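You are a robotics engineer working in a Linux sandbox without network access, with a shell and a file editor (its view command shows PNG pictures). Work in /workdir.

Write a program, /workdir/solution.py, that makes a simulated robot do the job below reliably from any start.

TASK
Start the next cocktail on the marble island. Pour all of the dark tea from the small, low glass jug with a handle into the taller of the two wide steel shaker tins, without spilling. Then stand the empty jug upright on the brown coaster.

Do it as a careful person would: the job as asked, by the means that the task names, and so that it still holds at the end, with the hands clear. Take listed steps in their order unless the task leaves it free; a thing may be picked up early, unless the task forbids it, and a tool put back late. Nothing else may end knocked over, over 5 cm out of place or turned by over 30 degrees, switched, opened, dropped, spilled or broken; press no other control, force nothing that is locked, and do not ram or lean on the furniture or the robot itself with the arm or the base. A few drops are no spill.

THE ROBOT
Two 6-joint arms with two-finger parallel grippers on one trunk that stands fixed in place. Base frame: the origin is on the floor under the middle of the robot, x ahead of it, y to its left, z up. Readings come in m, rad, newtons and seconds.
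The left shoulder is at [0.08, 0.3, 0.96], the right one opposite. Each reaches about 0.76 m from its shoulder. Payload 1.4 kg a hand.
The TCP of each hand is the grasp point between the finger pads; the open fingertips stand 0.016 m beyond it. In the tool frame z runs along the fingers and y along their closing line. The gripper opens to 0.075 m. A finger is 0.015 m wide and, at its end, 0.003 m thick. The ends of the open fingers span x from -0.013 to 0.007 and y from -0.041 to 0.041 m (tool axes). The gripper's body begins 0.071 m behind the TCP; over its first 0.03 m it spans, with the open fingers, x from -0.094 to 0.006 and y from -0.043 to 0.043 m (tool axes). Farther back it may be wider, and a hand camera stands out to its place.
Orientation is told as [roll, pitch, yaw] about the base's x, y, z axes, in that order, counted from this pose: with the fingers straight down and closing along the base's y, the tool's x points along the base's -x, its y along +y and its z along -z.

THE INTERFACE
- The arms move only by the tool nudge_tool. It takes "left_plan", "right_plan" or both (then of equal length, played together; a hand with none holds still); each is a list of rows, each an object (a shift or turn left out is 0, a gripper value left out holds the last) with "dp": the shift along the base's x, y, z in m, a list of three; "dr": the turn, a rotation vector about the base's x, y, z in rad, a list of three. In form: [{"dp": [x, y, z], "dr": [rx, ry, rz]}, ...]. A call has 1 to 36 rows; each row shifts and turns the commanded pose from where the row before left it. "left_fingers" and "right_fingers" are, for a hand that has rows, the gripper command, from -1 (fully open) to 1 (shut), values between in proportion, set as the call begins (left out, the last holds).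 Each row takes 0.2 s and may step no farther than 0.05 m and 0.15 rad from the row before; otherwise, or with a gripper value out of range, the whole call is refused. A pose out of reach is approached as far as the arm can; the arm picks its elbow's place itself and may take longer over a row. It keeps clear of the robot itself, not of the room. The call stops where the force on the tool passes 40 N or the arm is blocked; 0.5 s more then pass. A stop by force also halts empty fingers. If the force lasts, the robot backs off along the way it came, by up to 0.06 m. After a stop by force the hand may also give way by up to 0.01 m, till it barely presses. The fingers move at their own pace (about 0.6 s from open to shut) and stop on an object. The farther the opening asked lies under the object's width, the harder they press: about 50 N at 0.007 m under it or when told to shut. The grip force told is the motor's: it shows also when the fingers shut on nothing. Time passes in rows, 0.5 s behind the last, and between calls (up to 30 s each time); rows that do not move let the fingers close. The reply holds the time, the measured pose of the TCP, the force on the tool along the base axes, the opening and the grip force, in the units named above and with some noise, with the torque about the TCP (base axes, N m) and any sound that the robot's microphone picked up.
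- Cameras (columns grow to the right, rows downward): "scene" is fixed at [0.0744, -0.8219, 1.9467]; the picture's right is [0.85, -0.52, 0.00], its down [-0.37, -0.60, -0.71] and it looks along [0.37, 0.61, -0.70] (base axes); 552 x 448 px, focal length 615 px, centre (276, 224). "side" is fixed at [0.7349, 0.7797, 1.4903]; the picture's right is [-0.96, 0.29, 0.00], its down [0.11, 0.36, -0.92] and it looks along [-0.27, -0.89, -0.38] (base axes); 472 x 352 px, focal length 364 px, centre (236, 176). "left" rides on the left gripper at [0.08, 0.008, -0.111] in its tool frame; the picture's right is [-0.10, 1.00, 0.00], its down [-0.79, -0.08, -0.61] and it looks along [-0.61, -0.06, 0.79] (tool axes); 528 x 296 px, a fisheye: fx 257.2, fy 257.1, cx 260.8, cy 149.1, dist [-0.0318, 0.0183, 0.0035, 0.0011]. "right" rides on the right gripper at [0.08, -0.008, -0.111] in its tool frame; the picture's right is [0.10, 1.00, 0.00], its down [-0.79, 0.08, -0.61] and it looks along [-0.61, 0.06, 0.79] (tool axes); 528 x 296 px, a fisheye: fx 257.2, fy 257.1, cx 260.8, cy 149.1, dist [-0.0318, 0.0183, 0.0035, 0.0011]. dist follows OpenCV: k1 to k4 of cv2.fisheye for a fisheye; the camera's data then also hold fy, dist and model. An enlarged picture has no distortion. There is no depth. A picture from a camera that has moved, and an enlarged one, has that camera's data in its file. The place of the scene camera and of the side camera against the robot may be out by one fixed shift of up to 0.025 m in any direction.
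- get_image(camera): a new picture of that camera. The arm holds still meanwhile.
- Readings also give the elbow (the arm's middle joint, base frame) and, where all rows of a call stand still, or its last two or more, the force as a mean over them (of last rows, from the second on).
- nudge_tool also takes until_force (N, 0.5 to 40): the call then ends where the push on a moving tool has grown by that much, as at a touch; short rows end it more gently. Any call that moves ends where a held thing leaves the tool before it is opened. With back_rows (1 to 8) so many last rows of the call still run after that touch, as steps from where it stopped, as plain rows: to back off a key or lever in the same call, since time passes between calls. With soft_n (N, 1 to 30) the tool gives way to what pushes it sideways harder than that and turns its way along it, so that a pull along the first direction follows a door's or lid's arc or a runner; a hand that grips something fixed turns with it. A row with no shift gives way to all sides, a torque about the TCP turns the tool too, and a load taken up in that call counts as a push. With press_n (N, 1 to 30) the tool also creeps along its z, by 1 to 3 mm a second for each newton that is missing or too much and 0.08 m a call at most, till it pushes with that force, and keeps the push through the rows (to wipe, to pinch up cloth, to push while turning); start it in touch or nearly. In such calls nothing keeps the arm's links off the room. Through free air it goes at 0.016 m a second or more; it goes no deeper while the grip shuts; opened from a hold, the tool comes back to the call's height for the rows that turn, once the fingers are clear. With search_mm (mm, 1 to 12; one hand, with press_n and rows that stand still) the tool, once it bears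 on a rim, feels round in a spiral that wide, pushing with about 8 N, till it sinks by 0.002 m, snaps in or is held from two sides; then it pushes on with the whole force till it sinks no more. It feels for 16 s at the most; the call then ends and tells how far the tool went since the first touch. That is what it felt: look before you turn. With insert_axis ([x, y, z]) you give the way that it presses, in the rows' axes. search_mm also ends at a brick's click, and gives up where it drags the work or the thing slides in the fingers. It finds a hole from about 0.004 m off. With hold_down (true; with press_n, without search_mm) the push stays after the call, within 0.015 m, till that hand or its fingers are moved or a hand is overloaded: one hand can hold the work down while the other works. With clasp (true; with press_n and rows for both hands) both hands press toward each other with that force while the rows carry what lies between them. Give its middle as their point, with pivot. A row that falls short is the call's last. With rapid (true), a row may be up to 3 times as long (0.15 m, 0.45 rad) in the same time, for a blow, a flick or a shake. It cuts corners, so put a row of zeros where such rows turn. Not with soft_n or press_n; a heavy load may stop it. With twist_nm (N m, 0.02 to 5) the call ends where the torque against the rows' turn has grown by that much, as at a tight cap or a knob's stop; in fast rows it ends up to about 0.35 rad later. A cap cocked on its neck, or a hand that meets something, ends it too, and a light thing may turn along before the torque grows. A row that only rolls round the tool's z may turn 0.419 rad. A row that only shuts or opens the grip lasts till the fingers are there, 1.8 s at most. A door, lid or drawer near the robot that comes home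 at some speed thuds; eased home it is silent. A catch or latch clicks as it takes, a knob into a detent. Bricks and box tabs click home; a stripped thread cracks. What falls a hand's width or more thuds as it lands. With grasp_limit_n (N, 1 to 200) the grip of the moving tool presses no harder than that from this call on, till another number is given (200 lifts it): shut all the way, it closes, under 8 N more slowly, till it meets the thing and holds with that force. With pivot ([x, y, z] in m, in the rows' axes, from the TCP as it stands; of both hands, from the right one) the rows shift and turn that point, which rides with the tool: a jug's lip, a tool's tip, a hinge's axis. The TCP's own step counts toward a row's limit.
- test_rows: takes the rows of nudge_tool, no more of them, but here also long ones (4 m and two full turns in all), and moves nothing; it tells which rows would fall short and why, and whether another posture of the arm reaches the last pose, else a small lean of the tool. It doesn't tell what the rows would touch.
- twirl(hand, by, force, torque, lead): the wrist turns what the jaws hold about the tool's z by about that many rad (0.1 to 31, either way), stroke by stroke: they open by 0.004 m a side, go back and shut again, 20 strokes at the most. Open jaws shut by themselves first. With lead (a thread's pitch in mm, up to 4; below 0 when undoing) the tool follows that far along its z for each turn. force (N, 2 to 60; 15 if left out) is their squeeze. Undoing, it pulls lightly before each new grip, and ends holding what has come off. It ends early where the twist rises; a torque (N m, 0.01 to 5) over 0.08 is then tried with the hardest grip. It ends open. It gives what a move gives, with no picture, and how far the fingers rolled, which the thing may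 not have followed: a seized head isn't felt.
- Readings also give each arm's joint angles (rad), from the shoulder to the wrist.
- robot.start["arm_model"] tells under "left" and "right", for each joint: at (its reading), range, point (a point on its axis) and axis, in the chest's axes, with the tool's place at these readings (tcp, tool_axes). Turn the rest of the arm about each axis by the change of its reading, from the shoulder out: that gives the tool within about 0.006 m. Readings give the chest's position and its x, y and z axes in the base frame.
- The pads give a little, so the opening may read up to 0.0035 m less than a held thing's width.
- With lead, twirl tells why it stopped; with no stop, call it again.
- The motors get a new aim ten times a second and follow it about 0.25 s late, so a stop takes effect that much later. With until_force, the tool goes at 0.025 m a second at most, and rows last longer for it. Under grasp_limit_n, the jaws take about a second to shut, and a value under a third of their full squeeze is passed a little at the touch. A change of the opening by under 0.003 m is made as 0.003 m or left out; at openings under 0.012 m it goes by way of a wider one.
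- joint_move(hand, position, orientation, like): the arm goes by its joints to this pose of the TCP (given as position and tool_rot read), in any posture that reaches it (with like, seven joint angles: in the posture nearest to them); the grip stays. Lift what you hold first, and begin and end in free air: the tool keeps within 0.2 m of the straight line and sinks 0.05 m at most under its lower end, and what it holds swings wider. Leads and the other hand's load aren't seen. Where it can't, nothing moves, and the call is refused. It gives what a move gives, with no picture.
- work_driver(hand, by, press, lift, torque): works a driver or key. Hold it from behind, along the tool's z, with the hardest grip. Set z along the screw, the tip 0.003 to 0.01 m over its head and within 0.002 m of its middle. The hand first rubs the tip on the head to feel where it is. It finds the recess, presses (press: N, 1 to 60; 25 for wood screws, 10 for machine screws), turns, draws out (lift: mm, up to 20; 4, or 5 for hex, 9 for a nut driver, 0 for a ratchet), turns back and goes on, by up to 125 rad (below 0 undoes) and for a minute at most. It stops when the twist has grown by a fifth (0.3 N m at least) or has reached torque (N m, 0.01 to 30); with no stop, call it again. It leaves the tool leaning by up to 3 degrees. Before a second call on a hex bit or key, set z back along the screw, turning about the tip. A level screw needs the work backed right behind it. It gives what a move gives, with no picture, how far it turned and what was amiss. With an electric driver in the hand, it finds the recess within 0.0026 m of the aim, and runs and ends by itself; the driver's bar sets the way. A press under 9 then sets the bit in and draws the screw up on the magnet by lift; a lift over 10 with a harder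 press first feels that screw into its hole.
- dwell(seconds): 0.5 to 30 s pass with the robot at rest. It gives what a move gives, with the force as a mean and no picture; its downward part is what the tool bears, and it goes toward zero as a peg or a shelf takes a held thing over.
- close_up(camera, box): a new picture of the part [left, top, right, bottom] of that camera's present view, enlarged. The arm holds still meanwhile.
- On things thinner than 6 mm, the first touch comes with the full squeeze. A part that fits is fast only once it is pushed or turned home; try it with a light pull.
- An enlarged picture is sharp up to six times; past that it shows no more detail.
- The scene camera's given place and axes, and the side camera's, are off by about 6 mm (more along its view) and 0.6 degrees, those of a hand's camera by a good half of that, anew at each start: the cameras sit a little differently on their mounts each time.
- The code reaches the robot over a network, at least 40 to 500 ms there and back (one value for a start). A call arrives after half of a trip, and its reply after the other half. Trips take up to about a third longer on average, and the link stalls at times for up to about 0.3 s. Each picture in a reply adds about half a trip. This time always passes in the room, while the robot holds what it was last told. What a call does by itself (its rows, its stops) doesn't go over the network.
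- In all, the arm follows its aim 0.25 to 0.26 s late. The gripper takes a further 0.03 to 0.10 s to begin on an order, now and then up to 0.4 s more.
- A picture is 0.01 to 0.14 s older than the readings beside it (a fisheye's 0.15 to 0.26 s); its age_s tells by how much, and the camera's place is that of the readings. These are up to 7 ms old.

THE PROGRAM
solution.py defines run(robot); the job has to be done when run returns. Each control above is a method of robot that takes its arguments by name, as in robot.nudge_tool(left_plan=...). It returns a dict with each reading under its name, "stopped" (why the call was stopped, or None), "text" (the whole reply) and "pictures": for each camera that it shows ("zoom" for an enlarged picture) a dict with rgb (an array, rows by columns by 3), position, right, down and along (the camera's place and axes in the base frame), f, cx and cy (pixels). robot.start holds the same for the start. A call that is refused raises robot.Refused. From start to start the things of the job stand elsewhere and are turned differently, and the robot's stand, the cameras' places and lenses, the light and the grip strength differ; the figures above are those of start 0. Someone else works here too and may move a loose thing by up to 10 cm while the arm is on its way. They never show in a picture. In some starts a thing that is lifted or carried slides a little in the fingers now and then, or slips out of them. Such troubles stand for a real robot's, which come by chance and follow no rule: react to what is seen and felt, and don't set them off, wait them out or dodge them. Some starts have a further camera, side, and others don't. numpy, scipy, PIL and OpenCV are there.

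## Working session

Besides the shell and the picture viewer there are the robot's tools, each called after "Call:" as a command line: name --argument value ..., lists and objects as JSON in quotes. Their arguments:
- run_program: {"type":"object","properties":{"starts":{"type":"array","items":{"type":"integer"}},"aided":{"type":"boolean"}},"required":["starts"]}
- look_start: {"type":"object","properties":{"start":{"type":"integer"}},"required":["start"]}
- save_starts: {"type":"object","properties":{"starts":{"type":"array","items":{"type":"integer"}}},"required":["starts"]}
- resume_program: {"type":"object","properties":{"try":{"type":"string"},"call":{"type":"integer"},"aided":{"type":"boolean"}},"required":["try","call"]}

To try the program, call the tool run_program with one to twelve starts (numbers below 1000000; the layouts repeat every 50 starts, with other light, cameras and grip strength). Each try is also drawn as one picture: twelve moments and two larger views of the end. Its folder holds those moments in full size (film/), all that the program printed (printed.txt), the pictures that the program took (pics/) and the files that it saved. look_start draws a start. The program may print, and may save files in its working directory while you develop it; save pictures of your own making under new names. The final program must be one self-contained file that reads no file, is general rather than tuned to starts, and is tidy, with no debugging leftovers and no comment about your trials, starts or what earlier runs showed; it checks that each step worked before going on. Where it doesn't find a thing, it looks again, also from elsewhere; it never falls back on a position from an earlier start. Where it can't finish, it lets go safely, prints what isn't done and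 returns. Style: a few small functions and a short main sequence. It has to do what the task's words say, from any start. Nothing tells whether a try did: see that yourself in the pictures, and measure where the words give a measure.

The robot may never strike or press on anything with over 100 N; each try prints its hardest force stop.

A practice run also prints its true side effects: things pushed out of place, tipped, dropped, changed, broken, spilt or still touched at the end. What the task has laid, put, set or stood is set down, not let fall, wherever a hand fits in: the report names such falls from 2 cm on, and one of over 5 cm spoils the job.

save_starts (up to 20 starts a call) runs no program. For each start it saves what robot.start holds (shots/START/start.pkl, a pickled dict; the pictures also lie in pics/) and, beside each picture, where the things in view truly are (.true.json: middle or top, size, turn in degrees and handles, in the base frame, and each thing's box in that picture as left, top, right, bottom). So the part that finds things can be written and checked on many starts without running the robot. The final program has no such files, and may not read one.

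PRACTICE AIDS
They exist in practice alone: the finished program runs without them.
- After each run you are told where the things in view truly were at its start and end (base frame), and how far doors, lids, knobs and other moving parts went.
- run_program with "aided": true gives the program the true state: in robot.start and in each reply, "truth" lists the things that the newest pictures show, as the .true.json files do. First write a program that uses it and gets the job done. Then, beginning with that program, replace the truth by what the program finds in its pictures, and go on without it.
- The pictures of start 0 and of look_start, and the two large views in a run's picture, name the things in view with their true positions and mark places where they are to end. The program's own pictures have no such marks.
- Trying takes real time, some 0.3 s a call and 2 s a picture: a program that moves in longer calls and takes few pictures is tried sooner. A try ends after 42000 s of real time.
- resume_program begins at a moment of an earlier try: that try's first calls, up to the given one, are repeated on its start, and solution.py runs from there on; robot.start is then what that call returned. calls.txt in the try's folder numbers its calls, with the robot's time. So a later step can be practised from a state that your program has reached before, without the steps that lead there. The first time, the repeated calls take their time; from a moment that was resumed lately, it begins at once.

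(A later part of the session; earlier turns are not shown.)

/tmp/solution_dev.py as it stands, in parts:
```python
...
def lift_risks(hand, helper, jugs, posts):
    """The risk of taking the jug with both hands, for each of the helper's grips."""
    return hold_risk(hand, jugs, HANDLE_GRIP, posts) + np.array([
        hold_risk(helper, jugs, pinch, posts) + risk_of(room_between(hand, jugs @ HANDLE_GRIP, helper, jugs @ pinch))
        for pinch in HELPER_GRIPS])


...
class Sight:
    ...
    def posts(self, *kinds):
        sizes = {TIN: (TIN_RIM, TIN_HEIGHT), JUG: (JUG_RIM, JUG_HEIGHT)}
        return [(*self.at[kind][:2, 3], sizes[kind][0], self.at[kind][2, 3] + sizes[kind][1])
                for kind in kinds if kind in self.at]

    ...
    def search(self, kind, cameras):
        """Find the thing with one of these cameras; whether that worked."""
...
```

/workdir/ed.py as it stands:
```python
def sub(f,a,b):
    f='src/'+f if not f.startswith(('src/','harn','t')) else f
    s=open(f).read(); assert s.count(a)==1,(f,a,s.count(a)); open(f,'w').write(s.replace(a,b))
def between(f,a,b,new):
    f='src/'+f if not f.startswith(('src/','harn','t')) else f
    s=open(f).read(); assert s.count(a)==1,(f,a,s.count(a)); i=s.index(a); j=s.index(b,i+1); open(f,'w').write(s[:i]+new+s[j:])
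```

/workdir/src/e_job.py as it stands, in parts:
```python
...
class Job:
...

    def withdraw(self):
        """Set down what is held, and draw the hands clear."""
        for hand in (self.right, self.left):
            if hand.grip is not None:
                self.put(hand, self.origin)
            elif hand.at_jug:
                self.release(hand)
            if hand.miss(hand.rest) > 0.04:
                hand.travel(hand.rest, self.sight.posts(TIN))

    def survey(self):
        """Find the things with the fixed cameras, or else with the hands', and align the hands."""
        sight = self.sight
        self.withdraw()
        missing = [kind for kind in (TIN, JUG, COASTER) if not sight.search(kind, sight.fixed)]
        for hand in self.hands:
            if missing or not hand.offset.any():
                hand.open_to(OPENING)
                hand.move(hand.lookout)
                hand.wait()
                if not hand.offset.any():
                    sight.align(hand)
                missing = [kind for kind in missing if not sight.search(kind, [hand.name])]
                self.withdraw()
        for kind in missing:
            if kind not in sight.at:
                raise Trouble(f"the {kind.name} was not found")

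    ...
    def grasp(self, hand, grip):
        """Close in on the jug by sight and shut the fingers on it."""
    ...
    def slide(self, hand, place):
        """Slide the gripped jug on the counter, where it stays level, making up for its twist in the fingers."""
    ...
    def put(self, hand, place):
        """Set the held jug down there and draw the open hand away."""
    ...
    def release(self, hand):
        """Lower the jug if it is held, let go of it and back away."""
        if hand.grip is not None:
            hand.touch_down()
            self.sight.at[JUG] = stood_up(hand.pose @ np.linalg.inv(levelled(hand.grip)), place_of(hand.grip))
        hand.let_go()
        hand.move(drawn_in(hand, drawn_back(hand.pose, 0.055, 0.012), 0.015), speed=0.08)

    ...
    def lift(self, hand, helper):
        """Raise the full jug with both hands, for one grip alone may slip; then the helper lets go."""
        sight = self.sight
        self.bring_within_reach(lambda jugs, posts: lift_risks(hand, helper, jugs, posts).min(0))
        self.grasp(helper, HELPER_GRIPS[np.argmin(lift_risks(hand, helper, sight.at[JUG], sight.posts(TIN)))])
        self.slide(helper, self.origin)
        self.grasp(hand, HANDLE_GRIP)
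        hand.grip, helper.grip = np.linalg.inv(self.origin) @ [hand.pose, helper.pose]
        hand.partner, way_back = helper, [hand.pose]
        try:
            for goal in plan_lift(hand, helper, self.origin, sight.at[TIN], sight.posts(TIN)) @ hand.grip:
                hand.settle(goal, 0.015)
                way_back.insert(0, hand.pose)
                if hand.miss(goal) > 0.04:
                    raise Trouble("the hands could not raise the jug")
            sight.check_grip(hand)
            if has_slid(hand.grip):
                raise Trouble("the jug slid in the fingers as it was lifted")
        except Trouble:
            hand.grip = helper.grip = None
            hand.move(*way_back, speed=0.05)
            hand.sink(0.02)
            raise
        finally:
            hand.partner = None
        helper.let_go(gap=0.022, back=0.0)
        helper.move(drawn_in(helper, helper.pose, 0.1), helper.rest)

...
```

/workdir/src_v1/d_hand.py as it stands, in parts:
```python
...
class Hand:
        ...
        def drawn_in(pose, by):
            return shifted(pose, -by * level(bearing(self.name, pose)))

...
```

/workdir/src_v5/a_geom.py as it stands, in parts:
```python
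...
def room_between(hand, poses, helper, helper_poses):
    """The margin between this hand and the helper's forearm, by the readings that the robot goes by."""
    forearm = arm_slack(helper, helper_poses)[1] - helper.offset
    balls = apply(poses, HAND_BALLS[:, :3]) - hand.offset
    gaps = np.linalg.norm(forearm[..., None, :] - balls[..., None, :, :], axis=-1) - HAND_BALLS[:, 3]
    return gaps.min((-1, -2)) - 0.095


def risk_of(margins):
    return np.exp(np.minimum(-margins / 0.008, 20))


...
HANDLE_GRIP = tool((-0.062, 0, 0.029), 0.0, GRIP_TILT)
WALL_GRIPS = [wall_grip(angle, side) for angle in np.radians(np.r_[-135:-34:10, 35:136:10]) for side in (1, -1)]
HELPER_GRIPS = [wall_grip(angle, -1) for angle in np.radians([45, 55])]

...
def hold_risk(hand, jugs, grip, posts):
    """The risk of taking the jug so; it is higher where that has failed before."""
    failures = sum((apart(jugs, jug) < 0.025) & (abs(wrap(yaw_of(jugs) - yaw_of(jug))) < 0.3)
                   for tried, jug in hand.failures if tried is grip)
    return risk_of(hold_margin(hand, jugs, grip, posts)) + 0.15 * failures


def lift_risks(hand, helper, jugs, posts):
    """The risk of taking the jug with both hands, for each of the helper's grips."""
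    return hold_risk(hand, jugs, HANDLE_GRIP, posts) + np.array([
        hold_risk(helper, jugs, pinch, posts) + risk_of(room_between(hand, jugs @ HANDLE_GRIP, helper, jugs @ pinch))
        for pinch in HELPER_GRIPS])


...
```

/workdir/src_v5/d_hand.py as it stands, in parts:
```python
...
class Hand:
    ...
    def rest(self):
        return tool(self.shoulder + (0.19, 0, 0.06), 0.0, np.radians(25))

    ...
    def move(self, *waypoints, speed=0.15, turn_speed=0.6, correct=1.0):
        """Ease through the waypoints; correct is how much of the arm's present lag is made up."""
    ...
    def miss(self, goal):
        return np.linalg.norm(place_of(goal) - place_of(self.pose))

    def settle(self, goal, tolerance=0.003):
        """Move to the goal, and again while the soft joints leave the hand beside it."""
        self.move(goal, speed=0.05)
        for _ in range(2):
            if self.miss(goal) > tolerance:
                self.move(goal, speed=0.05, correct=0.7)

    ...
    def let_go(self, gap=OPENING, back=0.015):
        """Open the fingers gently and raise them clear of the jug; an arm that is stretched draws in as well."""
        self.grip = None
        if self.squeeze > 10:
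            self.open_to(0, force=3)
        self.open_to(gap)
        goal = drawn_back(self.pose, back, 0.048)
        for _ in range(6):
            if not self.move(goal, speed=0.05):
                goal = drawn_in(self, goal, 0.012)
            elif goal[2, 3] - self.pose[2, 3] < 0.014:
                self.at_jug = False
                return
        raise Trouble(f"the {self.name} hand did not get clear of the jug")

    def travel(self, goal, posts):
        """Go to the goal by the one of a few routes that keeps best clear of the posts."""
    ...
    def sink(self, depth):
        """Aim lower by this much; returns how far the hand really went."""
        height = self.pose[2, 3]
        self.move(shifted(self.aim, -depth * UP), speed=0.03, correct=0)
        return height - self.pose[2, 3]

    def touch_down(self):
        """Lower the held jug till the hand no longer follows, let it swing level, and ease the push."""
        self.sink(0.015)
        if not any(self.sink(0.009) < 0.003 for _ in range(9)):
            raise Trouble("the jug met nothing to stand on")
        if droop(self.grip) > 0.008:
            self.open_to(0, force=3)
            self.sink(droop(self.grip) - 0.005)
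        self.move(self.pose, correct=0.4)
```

Call:
resume_program --try "043_start76" --call 82 --aided true

```text
start 76: the program ran to its end; ended at 148 s after 7 calls; force stops 0; side effects: tea jug is still touched; picture: runs/044_start76/film.png
truly, at the start (base frame, m): small glass jug middle [0.614, 0.028, 0.948], turned -1.0 degrees; large shaker tin middle [0.585, -0.128, 1.003], turned 133.0 degrees; coaster middle [0.533, 0.152, 0.918], turned 92.0 degrees; vodka bottle middle [0.68, 0.293, 1.067], turned 82.0 degrees; tall cocktail glass middle [0.65, -0.473, 0.994], turned 90.0 degrees; tall cocktail glass middle [0.646, -0.572, 0.994], turned 90.0 degrees; ice cube middle [0.661, -0.573, 1.057], turned -94.0 degrees; long bar spoon middle [0.807, 0.123, 0.921], turned -175.0 degrees; wooden cork stopper middle [0.68, 0.293, 1.219], turned 82.0 degrees; steel jigger middle [0.814, 0.172, 0.976], turned 90.0 degrees; black napkin middle [0.778, 0.076, 0.917], its own corners [[0.871, 0.01, 0.916], [0.872, 0.016, 0.917], [0.864, 0.014, 0.918], [0.864, 0.016, 0.919]], 26% lying open
truly, at the end (base frame, m): small glass jug middle [0.585, 0.05, 0.95], turned 25.0 degrees; large shaker tin middle [0.585, -0.128, 1.003], turned 133.0 degrees; coaster middle [0.533, 0.152, 0.918], turned 92.0 degrees; long bar spoon middle [0.807, 0.123, 0.921], turned -175.0 degrees; black napkin middle [0.778, 0.076, 0.917], its own corners [[0.871, 0.01, 0.916], [0.872, 0.016, 0.917], [0.864, 0.014, 0.918], [0.864, 0.016, 0.919]], 26% lying open; vodka bottle middle [0.68, 0.293, 1.067], turned 82.0 degrees; wide glass lid middle [0.809, 0.066, 0.935], turned 90.0 degrees; steel jigger middle [0.814, 0.172, 0.976], turned 90.0 degrees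; small shaker tin middle [0.796, -0.037, 0.977], turned 90.0 degrees; island barware drawer middle [0.748, -0.025, 0.763], slid to 0.0 (shut 0.0, open 0.4); wooden cork stopper middle [0.68, 0.293, 1.219], turned 82.0 degrees; blueberry middle [0.902, -0.028, 0.932], turned 165.0 degrees; blueberry middle [0.903, -0.041, 0.929], turned -41.0 degrees; blueberry middle [0.918, -0.005, 0.929], turned 53.0 degrees; blueberry middle [0.914, -0.02, 0.927], turned -133.0 degrees; blueberry middle [0.913, -0.051, 0.927], turned 85.0 degrees
truly, parts that move: island barware drawer slides from 0 (shut) to 400 (open) mm: 0 at the start, 0 to 0 on the way, 0 at the end
left_position [0.6006, 0.0921, 0.9786]
left_tool_rot [-0.332, -1.086, 0.155]
left_wrist_force [6.4, 3.0, 1.7]
left_mean force [6.88, 2.52, 1.82]
left_wrist_torque [-0.26, 1.0, -0.11]
left_finger_gap 0.0065
left_finger_force 53.3
left_joint angles [0.394, 0.476, 0.0, 1.618, -0.059, 1.731, 0.25]
left_elbow [0.1899, 0.2459, 1.1951]
right_position [0.5226, 0.0375, 0.9688]
right_tool_rot [0.008, -0.908, 0.382]
right_wrist_force [-14.2, -5.4, 3.8]
right_mean force [-15.24, -5.77, 3.14]
right_wrist_torque [0.16, -1.1, 0.41]
right_finger_gap 0.0342
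right_finger_force 1.0
right_joint angles [0.681, 0.578, 0.0, 1.347, 0.33, 1.796, 0.187]
right_elbow [0.1881, -0.1969, 1.181]
time_s: 144.3
left_position: [0.6005, 0.092, 0.9787]
left_tool_rot: [-0.332, -1.086, 0.155]
left_wrist_force: [5.9, 1.8, 1.5]
left_wrist_torque: [-0.28, 0.93, -0.05]
left_finger_gap: 0.0065
left_finger_force: 52.7
left_joint angles: [0.394, 0.476, 0.0, 1.618, -0.059, 1.731, 0.25]
left_elbow: [0.1899, 0.2459, 1.1951]
right_position: [0.5226, 0.0374, 0.9688]
right_tool_rot: [0.008, -0.908, 0.382]
right_wrist_force: [-16.4, -5.7, 2.5]
right_wrist_torque: [0.12, -1.07, 0.35]
right_finger_gap: 0.0342
right_finger_force: 1.1
right_joint angles: [0.681, 0.578, 0.0, 1.347, 0.33, 1.796, 0.187]
right_elbow: [0.1881, -0.1969, 1.181]
right joints allow a turn about the tool's z of: [1.745, -0.524]
chest position: [-0.0002, -0.0, 0.96]
chest axes: [[1.0, 0.0, 0.0001], [0.0, 1.0, 0.0], [-0.0001, 0.0, 1.0]]
{'name': 'small glass jug', 'centre': [0.585, 0.05, 0.95], 'size': [0.12, 0.092, 0.067], 'yaw': 25.0, 'tilt': 7, 'foot_top_z': [0.909, 0.991]}
```

```bash
cd /workdir; ls runs/044_start76/pics | tail -14; python - <<'E'
from PIL import Image
import glob
fs=sorted(glob.glob('runs/044_start76/pics/*.png'))[-6:]
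print(fs)
ims=[Image.open(f).convert('RGB') for f in fs if 'zoom' in f or 'right' in f or 'left' in f]
ims=[i.resize((700,int(700*i.height/i.width))) for i in ims]
M=Image.new('RGB',(1400,1050))
for k,i in enumerate(ims): M.paste(i,(700*(k%2),400*(k//2)))
M.save('v/m.png')
E
```

```text
107_right.json
107_right.png
108_left.json
108_left.png
109_side.json
109_side.png
110_zoom.json
110_zoom.png
111_scene.json
111_scene.png
112_zoom.json
112_zoom.png
['runs/044_start76/pics/107_right.png', 'runs/044_start76/pics/108_left.png', 'runs/044_start76/pics/109_side.png', 'runs/044_start76/pics/110_zoom.png', 'runs/044_start76/pics/111_scene.png', 'runs/044_start76/pics/112_zoom.png']
```

View /workdir/v/m.png

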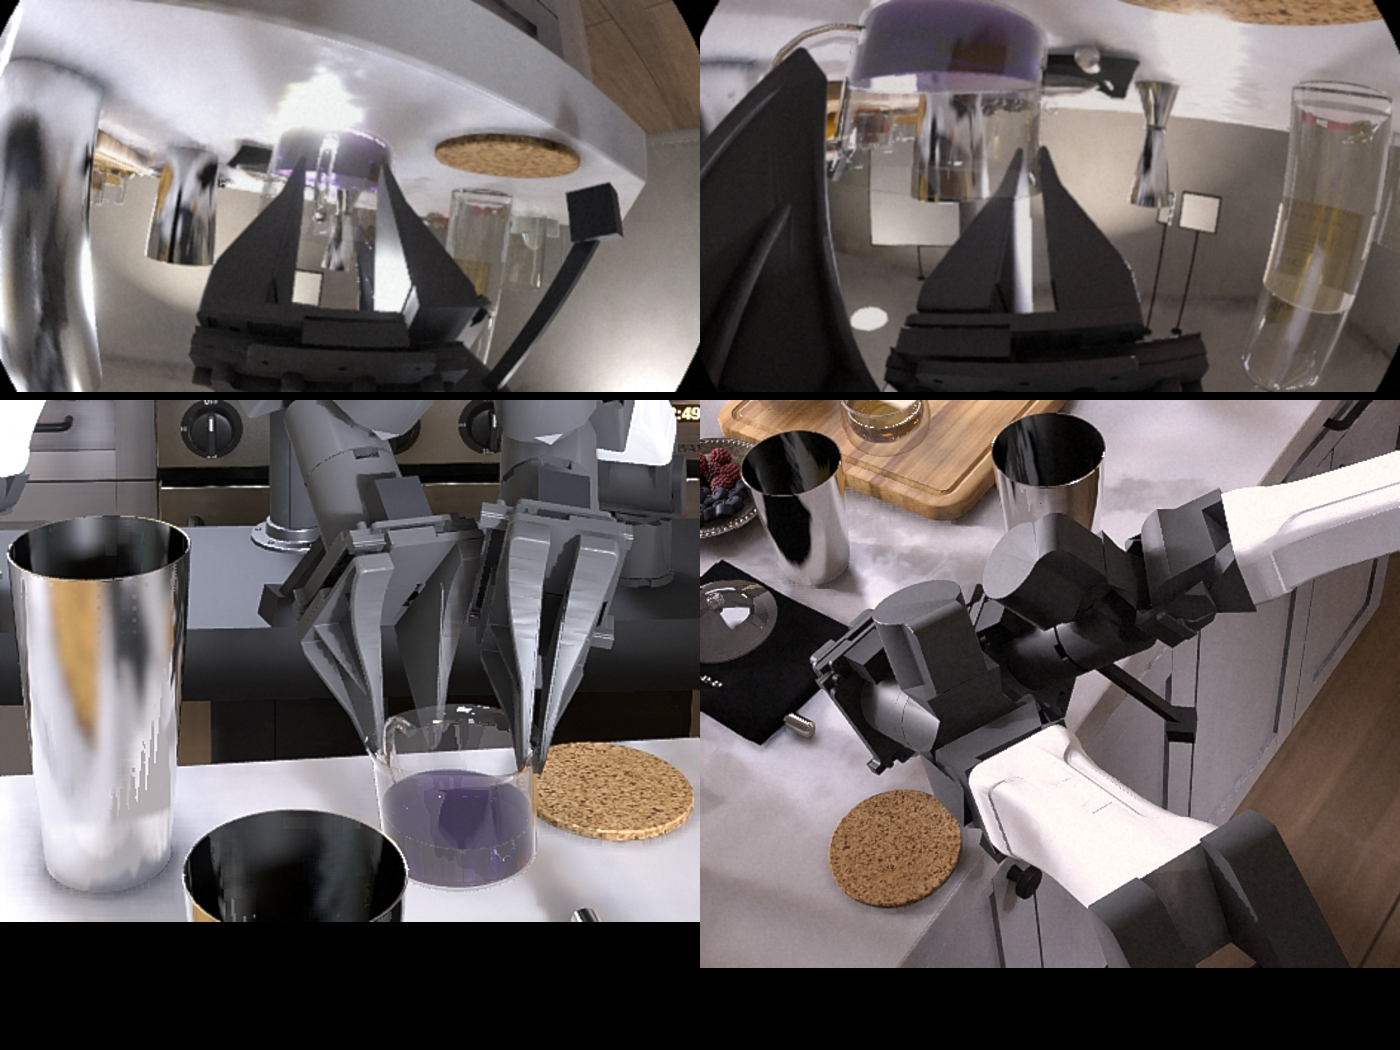

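```bash
cd /workdir; cat > t42.py <<'E'
import re,glob,sys
import numpy as np
rows=[]
for f in sorted(glob.glob('runs/0[34]*/text.txt')):
    if f.split('/')[1]<(sys.argv[1] if len(sys.argv)>1 else '038'): continue
    L=[l[10:].strip() for l in open(f)]
    ev=[l for l in L if l.startswith(('take','miss','slid','PRINT','survey','STOP'))]
    for i,l in enumerate(ev):
        if l.startswith('take left W') and i+4<len(ev):
            seg=[e for e in ev[i:i+9] if not e.startswith('STOP')]
            if len(seg)>4 and seg[2].startswith('slid') and seg[3].startswith('take right H'):
                m=re.match(r'slid (\S+) -> (\S+) wanted (\S+) (.*)',seg[2]); fol=eval(m[4])
                st=sum(e.startswith('STOP') for e in ev[i:i+6])
                print(f.split('/')[1][:3],f.split('/')[1][9:].ljust(3),seg[0].split()[2],'want',m[3],'twist',fol[0][0]-int(m[3]),'err',fol[0][0]-fol[0][1],'|',seg[4][:24].replace('PRINT Trouble while pour','FAIL'),'STOP'*(st>0))
E
python t42.py | awk '{printf "%s;  ", $0; if (NR%2==0) print ""}' | sed 's/, /,/g'
```

```text
038 20  W45 want 53 twist 10 err -4 | miss [1,1,-1] 6 56 ;  038 22  W45 want 47 twist 4 err 3 | miss [2,-2,1] 7 50 ;  
038 23  W45 want 65 twist -2 err 4 | miss [0,1,-2] 7 58 ;  038 26  W45 want 23 twist -1 err 2 | miss [5,-1,3] 5 53 ;  
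038 27  W45 want 45 twist -2 err 5 | miss [3,-1,0] 6 50 STOP;  038 27  W45 want 40 twist -4 err 2 | miss [2,-1,0] 6 50 ;  
038 4   W45 want 41 twist -5 err 7 | miss [3,2,-1] 7 58 ;  039 28  W45 want 47 twist 14 err -4 | miss [0,0,-1] 6 50 ;  
039 29  W45 want 34 twist -2 err -1 | miss [2,-2,1] 6 55 STOP;  039 29  W45 want 30 twist -1 err -3 | miss [1,-1,0] 6 55 ;  
039 30  W45 want 55 twist -2 err 1 | miss [0,-2,-1] 7 57 ;  039 31  W45 want 52 twist -11 err 3 | miss [2,2,0] 7 57 STOP;  
039 31  W45 want 52 twist -9 err 6 | miss [0,0,2] 6 56 ;  039 32  W45 want 15 twist -8 err 7 | miss [-1,1,0] 6 57 ;  
039 33  W45 want 19 twist -2 err 0 | miss [3,-1,1] 6 57 ;  039 34  W45 want 41 twist 0 err 0 | miss [0,2,-1] 6 56 ;  
039 35  W45 want 39 twist 11 err -4 | miss [-1,-2,-2] 6 59 ;  039 36  W45 want 73 twist 2 err -5 | FAIL ;  
039 36  W45 want 49 twist 8 err -4 | miss [3,3,2] 7 53 ;  039 37  W45 want 47 twist 11 err -4 | miss [1,0,1] 7 50 ;  
039 39  W45 want 32 twist 1 err -2 | miss [1,-2,0] 7 57 STOP;  040 50  W45 want 39 twist -9 err 2 | miss [2,-2,-9] 7 50 ;  
040 51  W45 want 62 twist -1 err 0 | miss [2,-2,0] 6 56 ;  040 56  W45 want 13 twist 3 err -1 | miss [0,0,-5] 6 56 ;  
040 57  W45 want 4 twist 1 err 1 | miss [3,0,3] 6 54 STOP;  040 58  W45 want 64 twist 0 err -3 | miss [2,-3,2] 7 57 ;  
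040 59  W45 want 34 twist 6 err -2 | miss [0,3,-1] 7 56 ;  040 60  W45 want 17 twist -1 err 3 | miss [2,1,2] 7 52 STOP;  
040 60  W45 want 23 twist -1 err 2 | miss [3,-1,1] 7 52 ;  040 61  W45 want 15 twist 12 err 0 | miss [0,0,-1] 5 53 ;  
040 62  W45 want 46 twist 2 err -3 | miss [3,0,0] 7 60 ;  040 88  W45 want 60 twist -1 err 2 | miss [3,1,2] 6 58 ;  
041 29  W45 want 32 twist 0 err -4 | miss [1,-2,0] 6 55 ;  041 29  W45 want 38 twist -3 err 1 | miss [3,-2,3] 6 54 ;  
041 31  W45 want 53 twist -9 err 5 | miss [3,1,1] 7 58 ;  041 39  W45 want 29 twist 6 err -3 | miss [0,2,-3] 7 57 ;  
041 57  W45 want -2 twist -1 err 1 | miss [2,0,2] 7 53 ;  041 57  W45 want 2 twist -1 err -1 | miss [2,-1,0] 7 54 STOP;  
041 57  W45 want 6 twist -4 err 2 | miss [1,0,-1] 7 53 STOP;  041 57  W45 want 4 twist 0 err 2 | miss [3,-1,1] 7 53 STOP;  
041 60  W45 want 16 twist -2 err 1 | miss [4,1,3] 7 52 ;  041 60  W45 want 13 twist 2 err 2 | miss [3,0,1] 6 52 ;  
042 23  W45 want 57 twist -3 err 0 | miss [2,0,1] 7 58 ;  042 23  W45 want 60 twist -3 err 1 | miss [1,1,0] 7 58 STOP;  
042 23  W45 want 58 twist -2 err 1 | miss [4,0,2] 7 58 STOP;  042 23  W45 want 58 twist -4 err 1 | miss [2,1,1] 7 58 ;  
042 52  W45 want 32 twist 5 err 0 | miss [-1,-6,1] 6 55 ;  042 53  W45 want 43 twist 2 err 1 | miss [1,1,1] 6 58 ;  
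042 53  W45 want 42 twist 0 err -2 | miss [1,1,3] 6 58 ;  042 53  W45 want 42 twist 2 err -3 | miss [1,1,0] 6 58 ;  
042 53  W45 want 54 twist 1 err 1 | miss [0,1,-3] 6 58 ;  042 54  W45 want 45 twist -8 err 10 | miss [1,0,-1] 6 58 ;  
042 55  W45 want 50 twist -1 err -1 | miss [2,0,1] 7 50 STOP;  042 55  W45 want 53 twist 2 err 0 | miss [-1,0,-5] 7 50 STOP;  
042 55  W45 want 56 twist 4 err -2 | miss [0,-1,0] 7 50 ;  042 63  W45 want 25 twist 10 err -5 | miss [-2,1,-1] 7 56 STOP;  
042 64  W45 want 33 twist 7 err -3 | miss [2,2,1] 6 50 ;  042 64  W45 want 44 twist 1 err 0 | miss [1,0,2] 7 50 ;  
042 65  W55 want 25 twist 6 err -4 | miss [1,0,3] 6 56 ;  042 66  W45 want 27 twist -3 err 1 | miss [1,-1,-4] 6 59 ;  
042 72  W45 want 39 twist -1 err 9 | miss [2,1,2] 7 50 ;  042 73  W45 want 63 twist 10 err -2 | miss [-1,-5,0] 7 58 ;  
042 75  W55 want 26 twist 4 err 1 | miss [0,-3,0] 7 55 ;  043 23  W45 want 66 twist -3 err 3 | miss [2,1,2] 7 58 ;  
043 65  W45 want 24 twist 0 err -4 | miss [3,0,2] 7 56 ;  043 67  W45 want 9 twist 12 err -5 | miss [2,-1,1] 5 51 ;  
043 68  W45 want 49 twist -4 err -3 | miss [0,-2,1] 7 60 STOP;  043 68  W45 want 45 twist 1 err 1 | miss [1,-4,2] 6 60 ;  
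043 69  W45 want 20 twist 11 err -6 | miss [-1,-2,1] 6 54 ;  043 70  W45 want 77 twist -1 err 1 | miss [0,-5,-7] 7 56 ;  
043 70  W45 want 57 twist 0 err 1 | miss [1,-2,2] 6 56 ;  043 71  W45 want 55 twist -7 err 1 | miss [2,-1,-1] 7 58 ;  
043 74  W45 want 19 twist -4 err 6 | miss [2,-2,-7] 6 54 ;  043 76  W45 want 24 twist -8 err 4 | FAIL ;  
043 76  W45 want 40 twist -7 err 8 | FAIL STOP;  043 76  W45 want 44 twist -7 err 7 | FAIL STOP;  
043 77  W45 want 51 twist 2 err 3 | miss [1,-2,0] 6 50 STOP;  043 78  W45 want 4 twist 4 err -3 | miss [2,0,2] 5 50 ;  
043 79  W45 want 26 twist 8 err -4 | miss [0,0,-1] 6 55 ;  
```

```bash
cd /workdir; for f in runs/0[34]*/text.txt; do grep -v STOP $f | grep -E 'take|miss|slid|PRINT' | grep -A2 -E 'W-?35' | cut -c11-90 | tr '\n' ' ' | sed "s|^|$(basename $(dirname $f)) |"; echo; done | grep -v '^$' | cut -c1-260 | head -30; grep -n "spout\|SPOUT" src/b_fit.py; cat tplan.py | head -60
```

```text
038_start20 take left W35 67 off [-1, 13, 3]   miss [-2, -1, -1] 7 56    slid 94.0 -> 50.0 wanted 48 [(93, 94), (46, 50)] 
038_start22 take left W35 33 off [16, -4, 34]   miss [-2, -2, 1] 7 50    slid 65.0 -> 39.0 wanted 37 [(63, 65), (39, 39)] 
038_start27 take left W35 43 off [9, -2, -3]   miss [-4, -4, 4] 6 50    slid 93.0 -> 40.0 wanted 39 [(94, 93), (37, 40)] 
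038_start4 take left W35 39 off [17, -13, 8]   miss [-2, -3, 2] 6 58    slid 88.0 -> 37.0 wanted 36 [(89, 88), (37, 37)] 
039_start30 take left W35 55 off [-21, -16, -8]   miss [-2, -3, 0] 7 57    slid 91.0 -> 49.0 wanted 49 [(91, 91), (47, 49)] 
039_start36 take left W35 63 off [-4, 1, 7]   miss [-2, -2, 0] 7 53    slid 87.0 -> 46.0 wanted 42 [(84, 87), (40, 46)] 
039_start39 take left W35 21 off [2, -10, -6]   miss [-4, -5, 1] 9 57    slid 79.0 -> 29.0 wanted 30 [(82, 79), (29, 29)] 
040_start58 take left W-35 64 off [3, -23, 2]   miss [-3, 0, 1] 6 57    slid 92.0 -> 53.0 wanted 52 [(92, 92), (47, 53)] 
040_start59 take left W35 52 off [18, 6, -12]   miss [-6, -3, 2] 8 56    slid 82.0 -> 35.0 wanted 35 [(83, 82), (31, 35)] 
041_start23 take left W-35 33 off [-8, 1, -9] PRINT Trouble while pouring the tea into the tall tin: the left arm has no clear take right H 41 off [-27, 1, 12]  take right W-35 21 off [-66, 21, -61] PRINT moved: large shaker tin   miss [-1, -1, 4] 8 57   take 
041_start39 take left W35 21 off [3, -10, -6]   miss [-5, -4, 5] 8 56    slid 84.0 -> 31.0 wanted 31 [(86, 84), (28, 31)] 
042_start52 take right W-35 55 off [-30, -17, -4]   miss [-3, 1, 2] 4 55    slid 172.0 -> 127.0 wanted 125 [(172, 172), (126, 127)] take right W35 50 off [-27, -15, -8]   miss [-2, -3, 1] 6 54    slid 146.0 -> 67.0 wanted 63 [(143, 146), (64, 67)] 
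042_start53 take left W35 88 off [-23, -5, 10]   miss [0, -4, 5] 6 58    slid 59.0 -> 41.0 wanted 37 [(54, 59), (35, 41)] 
042_start54 take left W35 48 off [3, 7, 3]   miss [-4, -4, 1] 8 58    slid 88.0 -> 40.0 wanted 41 [(88, 88), (43, 40)] 
042_start72 take left W35 37 off [2, 4, 29]   miss [-1, -3, 3] 6 50    slid 62.0 -> 32.0 wanted 30 [(60, 62), (30, 32)] 
043_start70 take left W35 67 off [-3, -5, -1]   miss [-2, -5, 3] 7 56    slid 92.0 -> 51.0 wanted 48 [(90, 92), (47, 51)] 
043_start71 take left W-35 88 off [21, 19, -13]   miss [0, 0, -4] 8 58    slid 124.0 -> 53.0 wanted 51 [(122, 124), (48, 53)] 
043_start77 take left W35 32 off [-5, -24, 1]   miss [-5, -5, 5] 7 50    slid 98.0 -> 40.0 wanted 39 [(99, 98), (38, 40)]  take left W35 103 off [24, -22, -19] PRINT Trouble while pouring the tea into the tall tin: the left hand lost sight  take left W125 42 o
80:    """The two sides of the handle's loop, and the spout."""
147:    """The jug turned about its axis to where handle and spout show; each rad of turn costs this much agreement."""
exec(open('src/a_geom.py').read())
import json,glob,time,sys
class H:
    def __init__(s,name,off=0): s.name=name; s.shoulder=SHOULDERS[name]+off; s.offset=off+np.zeros(3); s.grip=None; s.failures=[]; s.lean=np.zeros(3)
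def alltruth(i):
    T={}
    for f in glob.glob(f'shots/{i}/pics/*.true.json'):
        for t in json.load(open(f))['things']: T[t['name']]=t
    return T
def truth(i):
    T=alltruth(i)
    P=lambda n:np.array([*T[n]['centre'][:2],0.915]); y=np.radians(T['small glass jug']['yaw'])
    return upright(P('small glass jug')+0.01*level(y),y),upright(P('large shaker tin')),upright(P('coaster')),upright(P('vodka bottle'))
mm=lambda v:(1000*np.asarray(v)).round().astype(int).tolist()
if __name__=='__main__':
  worst=float(sys.argv[1])
  for i in range(40):
    jug,tin,co,bo=truth(i); posts=[(*place_of(tin)[:2],TIN_RIM,1.09)]
    L,R=H('left',worst*np.array([-0.008,0.012,-0.03])),H('right',worst*np.array([-0.008,-0.012,-0.03]))
    o=f'{i:2d} y{np.degrees(yaw_of(jug)):4.0f}'
    for k in range(6):
        J=free_poses(jug,tin,co); mv=plan_move(J,lift_risks(R,L,J,posts).min(0),[L,R],posts)
        if mv is None: break
        h,g,goal=mv; o+=f" {h.name[0]}{'H' if g is HANDLE_GRIP else 'W'}{mm(hold_margin(h,jug,g,posts))}>{mm(hold_margin(h,goal,g,posts))}"; jug=goal
    pinch=HELPER_GRIPS[np.argmin(lift_risks(R,L,jug,posts))]; R.grip=HANDLE_GRIP; t0=time.time()
    L.grip=pinch; top,ho=plan_lift(R,L,jug,tin,posts); P=along([jug,top],np.linspace(0,1,11))
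    print(f"{o:38s} y{np.degrees(yaw_of(jug)):3.0f} {mm(hold_margin(R,jug,HANDLE_GRIP,posts))} {mm(hold_margin(L,jug,pinch,posts))} room {mm(room_between(R,jug@HANDLE_GRIP,L,jug@pinch))} top {mm(place_of(top)[:2])} gap {mm(gap_to(posts,apply(P,JUG_POINTS)).min())} L{mm(margin(L,shifted(top@pinch,0.05*UP),posts))} two {mm(np.linalg.norm(place_of(top)-place_of(jug))+apart(top,ho))} left {mm(apart(ho,beside(R,tin)))}".replace(', ',','))
```

```bash
cd /workdir; export OMP_NUM_THREADS=1; cp -r src src_v6; python tplan.py 1 > /tmp/p_old.txt; python - <<'E'
from ed import *
sub('a_geom.py','np.radians([45, 55])]','np.radians([40, 32])]    # any farther round, the grippers meet')
sub('a_geom.py','''        hold_risk(helper, jugs, pinch, posts) + risk_of(room_between(hand, jugs @ HANDLE_GRIP, helper, jugs @ pinch))
        for pinch in HELPER_GRIPS])''','''        hold_risk(helper, jugs, pinch, posts) + risk_of(room_between(hand, jugs @ HANDLE_GRIP, helper, jugs @ pinch))
        + 0.05 * rank for rank, pinch in enumerate(HELPER_GRIPS)])''')
E
python tplan.py 1 > /tmp/p_new.txt; paste -d'\n' /tmp/p_old.txt /tmp/p_new.txt | sed -E 's/ +/ /g' | awk 'NR%8<=2 && NR%8>0' ; for f in old new; do echo $f; awk '{print $(NF-2), $NF}' /tmp/p_$f.txt | tr '\n' ';'; echo; grep -o 'room -\?[0-9]*' /tmp/p_$f.txt | cut -c6- | sort -n | head -8 | tr '\n' ' ';  grep -o ' L-\?[0-9]*' /tmp/p_$f.txt | cut -c3- | sort -n | head -8 | tr '\n' ' '; grep -o '>' /tmp/p_$f.txt | wc -l; done; awk 'length>120' src/*.py
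```

```text
 0 y 21 rH55>54 y 36 54 40 room 45 top [471,117] gap 141 L13 two 281 left 274
 0 y 21 rH55>54 y 36 54 38 room 48 top [471,117] gap 141 L7 two 281 left 274
 4 y 94 lW24>101 y 42 46 104 room 47 top [417,108] gap 69 L31 two 296 left 132
 4 y 94 lW24>101 y 42 46 103 room 50 top [417,108] gap 69 L28 two 296 left 132
 8 y 90 lW42>48 y 60 38 70 room 58 top [378,99] gap 122 L33 two 307 left 133
 8 y 90 lW42>48 y 60 38 80 room 62 top [353,74] gap 122 L30 two 316 left 127
12 y 90 rW30>51 y 45 72 58 room 54 top [402,64] gap 125 L27 two 306 left 233
12 y 90 rW30>51 y 45 72 63 room 57 top [402,64] gap 125 L24 two 306 left 233
16 y 27 y 27 61 18 room 36 top [480,87] gap 150 L2 two 281 left 279
16 y 27 y 27 61 15 room 42 top [480,87] gap 150 L-5 two 281 left 279
20 y 178 lW26>47 lW65>101 y 50 53 104 room 53 top [393,72] gap 166 L27 two 302 left 140
20 y 178 lW26>47 lW65>101 y 50 53 102 room 55 top [393,97] gap 171 L32 two 303 left 157
24 y -79 lW41>38 lH65>30 rH40>53 y 41 53 54 room 49 top [460,132] gap 88 L21 two 281 left 234
24 y -79 lW41>38 lH65>30 y 11 40 21 room 21 top [460,107] gap 88 L5 two 273 left 213
28 y 4 rH34>49 y 42 49 108 room 46 top [402,97] gap 82 L33 two 308 left 107
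28 y 4 rH34>59 y 34 59 109 room 43 top [402,97] gap 83 L31 two 293 left 122
32 y -79 lW53>81 lH89>43 y 26 41 91 room 25 top [428,97] gap 85 L27 two 278 left 142
32 y -79 lW53>81 lH89>43 y 26 41 85 room 32 top [428,122] gap 85 L26 two 281 left 159
36 y 178 lW40>29 lW45>108 y 50 70 97 room 54 top [405,96] gap 163 L32 two 311 left 191
36 y 178 lW40>29 lW45>108 y 50 70 107 room 57 top [405,96] gap 163 L29 two 287 left 214
old
281 274;281 278;281 293;326 181;296 132;303 165;273 220;262 217;307 133;295 131;262 211;267 213;306 233;281 163;281 265;301 152;281 279;267 237;311 177;286 175;302 140;289 163;281 231;273 238;281 234;281 243;277 127;298 143;308 107;281 210;306 156;309 252;278 142;267 223;281 305;289 196;311 191;299 147;305 221;285 162;
15 19 19 20 23 24 25 25 2 4 5 7 10 10 11 13 53
new
281 274;281 276;281 293;303 204;296 132;283 186;273 220;263 242;316 127;295 128;263 231;273 234;306 233;287 184;281 265;314 167;281 279;273 260;289 199;283 178;303 157;289 163;281 231;281 261;273 213;281 243;283 146;303 160;293 122;281 210;286 176;309 252;281 159;267 223;281 305;289 196;287 214;299 147;281 246;267 180;
21 22 26 26 26 29 30 31 -12 -5 0 3 3 5 6 7 51
```

```bash
cd /workdir; python - <<'E'
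from ed import *
sub('d_hand.py','''                goal = drawn_in(self, goal, 0.012)
''','''                self.move(drawn_in(self, self.pose, 0.008), speed=0.05)
                goal = drawn_in(self, goal, 0.012)
''')
between('e_job.py','    def withdraw(self):','    def survey(self):','''    def retire(self, hand):
        """Set down what this hand holds, and bring it to rest."""
        if hand.grip is not None:
            self.put(hand, self.origin)
        elif hand.at_jug:
            self.release(hand)
        if hand.miss(hand.rest) > 0.04:
            hand.travel(hand.rest, self.sight.posts(TIN))

    def withdraw(self):
        """Draw both hands clear; the left one also if the right one cannot, since it may be in the way."""
        try:
            self.retire(self.right)
        finally:
            self.retire(self.left)

''')
sub('e_job.py','''        self.grasp(helper, HELPER_GRIPS[np.argmin(lift_risks(hand, helper, sight.at[JUG], sight.posts(TIN)))])
        self.slide(helper, self.origin)
        self.grasp(hand, HANDLE_GRIP)
''','''        pinch = HELPER_GRIPS[np.argmin(lift_risks(hand, helper, sight.at[JUG], sight.posts(TIN)))]
        self.grasp(helper, pinch)
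        self.slide(helper, self.origin)
        helper.failures.append((pinch, sight.at[JUG]))
        self.grasp(hand, HANDLE_GRIP)
        helper.failures.pop()
''')
sub('e_job.py','''            hand.move(*way_back, speed=0.05)
''','''            for goal in way_back:
                hand.settle(goal, 0.02)
''')
E
sed -n '/def withdraw/,/def survey/p;/def lift/,/def tip/p' src/e_job.py; cat ed.py
```

```text
    def withdraw(self):
        """Draw both hands clear; the left one also if the right one cannot, since it may be in the way."""
        try:
            self.retire(self.right)
        finally:
            self.retire(self.left)

    def survey(self):
    def lift(self, hand, helper):
        """Raise the full jug with both hands, for one grip alone may slip; then the helper lets go."""
        sight = self.sight
        self.bring_within_reach(lambda jugs, posts: lift_risks(hand, helper, jugs, posts).min(0))
        pinch = HELPER_GRIPS[np.argmin(lift_risks(hand, helper, sight.at[JUG], sight.posts(TIN)))]
        self.grasp(helper, pinch)
        self.slide(helper, self.origin)
        helper.failures.append((pinch, sight.at[JUG]))
        self.grasp(hand, HANDLE_GRIP)
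        helper.failures.pop()
        hand.grip, helper.grip = np.linalg.inv(self.origin) @ [hand.pose, helper.pose]
        hand.partner, way_back = helper, [hand.pose]
        try:
            for goal in plan_lift(hand, helper, self.origin, sight.at[TIN], sight.posts(TIN)) @ hand.grip:
                hand.settle(goal, 0.015)
                way_back.insert(0, hand.pose)
                if hand.miss(goal) > 0.04:
                    raise Trouble("the hands could not raise the jug")
            sight.check_grip(hand)
            if has_slid(hand.grip):
                raise Trouble("the jug slid in the fingers as it was lifted")
        except Trouble:
            hand.grip = helper.grip = None
            for goal in way_back:
                hand.settle(goal, 0.02)
            hand.sink(0.02)
            raise
        finally:
            hand.partner = None
        helper.let_go(gap=0.022, back=0.0)
        helper.move(drawn_in(helper, helper.pose, 0.1), helper.rest)

    def tip(self, hand):
def sub(f,a,b):
    f='src/'+f if not f.startswith(('src/','harn','t')) else f
    s=open(f).read(); assert s.count(a)==1,(f,a,s.count(a)); open(f,'w').write(s.replace(a,b))
def between(f,a,b,new):
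    f='src/'+f if not f.startswith(('src/','harn','t')) else f
    s=open(f).read(); assert s.count(a)==1,(f,a,s.count(a)); i=s.index(a); j=s.index(b,i+1); open(f,'w').write(s[:i]+new+s[j:])
```

```bash
cd /workdir; python - <<'E'
from ed import *
sub('e_job.py','''            for goal in way_back:
                hand.settle(goal, 0.02)
            hand.sink(0.02)
''','''            hand.lower_along(way_back)
''')
sub('d_hand.py','''    def touch_down(self):''','''    def lower_along(self, poses):
        """Go down through the poses, going on after any stop, and bear down lightly at the last."""
        for goal in poses:
            for _ in range(3):
                if self.move(goal, speed=0.05):
                    break
        self.sink(0.02)

    def touch_down(self):''')
between('e_job.py','    def withdraw(self):','    def survey(self):','''    def withdraw(self):
        """Draw both hands clear: the second also if the first cannot, since it may be in the way."""
        first, second = (self.right, self.left) if self.right.grip is None else (self.left, self.right)
        try:
            self.retire(first)
        finally:
            self.retire(second)

''')
E
./mk.sh; grep -B14 -A12 'no clear' runs/043_start78/text.txt | cut -c1-150
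```

```text
1272 solution.py
  0     0 pour
  0     0 survey
  4     5   #0 scene tall tin s20 q0.14  -guess [9, 26, -21] -true [-170, 144, -21] 
  5     5   #1 scene tall tin s20 q0.39  -guess [-3, -8, 6] -true [-10, -20, 6] 
  7     5   #2 scene jug s20 q0.23  -guess [-5, -10, 4] -true [-4, -19, 4] yaw-1 tilt1
  9     5   #3 scene coaster s20 q0.44  -guess [-2, -7, 8] -true [-12, -28, 8] 
 14    14   #4 scene jug s20 q0.23  -guess [-3, -6, 5] -true [-5, -20, 5] yaw-1 tilt0
 15    14   #5 left jug s25 q0.15  -guess [9, -3, 40] -true [7, -17, 40] yaw-6 tilt1
 21    26   #6 scene jug s20 q0.10  -guess [12, 19, -16] -true [9, 4, -15] yaw-132 tilt0
 22    26   #7 scene jug s20 q0.10  -guess [-13, 29, -17] -true [10, 6, -17] yaw-131 tilt0
 23    26   #8 right jug s25 q0.13  -guess [6, 30, 27] -true [6, 18, 27] yaw-133 tilt5
 24    34 take left W-45 53 off [0, -3, -24]
 27    39   #9 left jug s13 q0.27  -guess [11, 4, 5] -true [11, -8, 5] yaw1 tilt8
 27    39 PRINT Trouble while pouring the tea into the tall tin: the left arm has no clear way.
 28    45 pour
 28    45 survey
 30    45   #10 scene tall tin s20 q0.39  -guess [-4, -6, 6] -true [-10, -21, 6] 
 32    45   #11 scene jug s20 q0.23  -guess [-6, -8, 6] -true [-5, -20, 6] yaw-1 tilt0
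 34    45   #12 scene coaster s20 q0.44  -guess [-6, -14, 11] -true [-14, -31, 11] 
 34    45 take left W45 64 off [-6, -7, -34]
 37    53   #13 left jug s13 q0.28  -guess [1, 4, -6] -true [0, -10, -6] yaw1 tilt8
 39    53   #14 scene tall tin s20 q0.39  -guess [-5, -7, 7] -true [-11, -22, 7] 
 42    59   #15 left jug s8 q0.21  -guess [2, 1, -8] -true [0, -13, -7] yaw0 tilt9
 46    70   miss [0, -4, 3] 4 50 
 48    71   #16 left jug s13 q0.21  -guess [7, -4, -4] -true [-1, -14, -5] yaw-3 tilt7
 48    71   slid 11.0 -> 11.0 wanted 4 [(8, 11)]
```

```bash
cd /workdir; cat > t43.py <<'E'
import re,glob,collections
import numpy as np
T=collections.defaultdict(list); F=collections.defaultdict(list)
for f in sorted(glob.glob('runs/0[345]*/text.txt')):
    if f.split('/')[1]<'036': continue
    for l in open(f):
        m=re.search(r'#(\d+) (\w+) jug s(\d+) q([\d.]+) (REJECT)? ?-guess (\[.*?\]) -true (\[.*?\]) yaw(-?\d+)',l)
        if m:
            i,cam,s,q,rej,g,tr,yaw=m.groups(); tr=eval(tr); key=('fixed' if cam in('scene','side') else 'hand',s)
            ok=max(map(abs,tr))<60 and abs(int(yaw))<16
            (T if ok else F)[key].append((float(q),f.split('/')[1][:3]+'_'+f.split('/')[1][9:]+'#'+i))
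for k in sorted(T):
    print(k,len(T[k]),'true low',[f'{q}:{n}' for q,n in sorted(T[k])[:7]]); print('    false',len(F[k]),'high',[q for q,n in sorted(F[k])[::-1][:22]])
E
python t43.py
```

```text
('fixed', '20') 489 true low ['0.08:041_23#41', '0.08:041_23#50', '0.09:041_23#68', '0.1:037_23#62', '0.1:037_23#70', '0.12:036_13#6', '0.12:036_13#8']
    false 327 high [0.16, 0.14, 0.14, 0.13, 0.13, 0.13, 0.13, 0.13, 0.13, 0.12, 0.12, 0.12, 0.12, 0.12, 0.12, 0.12, 0.12, 0.12, 0.12, 0.12, 0.12, 0.11]
('fixed', '50') 8 true low ['0.09:037_23#114', '0.09:037_23#126', '0.09:037_23#74', '0.09:037_23#93', '0.09:041_23#23', '0.1:037_23#104', '0.1:037_23#12']
    false 130 high [0.15, 0.13, 0.13, 0.13, 0.12, 0.12, 0.12, 0.12, 0.12, 0.12, 0.12, 0.12, 0.12, 0.11, 0.11, 0.11, 0.11, 0.11, 0.11, 0.11, 0.11, 0.11]
('hand', '13') 703 true low ['0.08:037_23#14', '0.08:037_23#64', '0.08:041_23#20', '0.09:041_57#11', '0.1:041_57#10', '0.12:040_57#10', '0.13:038_26#11']
    false 86 high [0.17, 0.17, 0.16, 0.16, 0.16, 0.14, 0.13, 0.13, 0.12, 0.12, 0.12, 0.12, 0.12, 0.12, 0.11, 0.11, 0.11, 0.11, 0.11, 0.11, 0.11, 0.11]
('hand', '25') 161 true low ['0.07:037_23#29', '0.09:037_23#60', '0.09:037_23#63', '0.09:037_23#66', '0.1:037_23#54', '0.11:037_23#37', '0.14:039_28#4']
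    false 124 high [0.15, 0.15, 0.13, 0.13, 0.12, 0.12, 0.12, 0.12, 0.11, 0.11, 0.11, 0.11, 0.11, 0.11, 0.11, 0.11, 0.11, 0.11, 0.11, 0.11, 0.11, 0.11]
('hand', '50') 1 true low ['0.07:037_23#90']
    false 55 high [0.11, 0.11, 0.11, 0.11, 0.1, 0.1, 0.1, 0.1, 0.1, 0.1, 0.1, 0.09, 0.09, 0.09, 0.09, 0.09, 0.09, 0.09, 0.09, 0.09, 0.08, 0.08]
('hand', '8') 383 true low ['0.05:042_23#9', '0.1:041_57#78', '0.11:041_57#9', '0.11:042_63#9', '0.12:043_65#26', '0.12:043_71#22', '0.13:036_13#12']
    false 14 high [0.14, 0.13, 0.12, 0.12, 0.11, 0.11, 0.1, 0.1, 0.09, 0.09, 0.09, 0.09, 0.07, 0.06]
```

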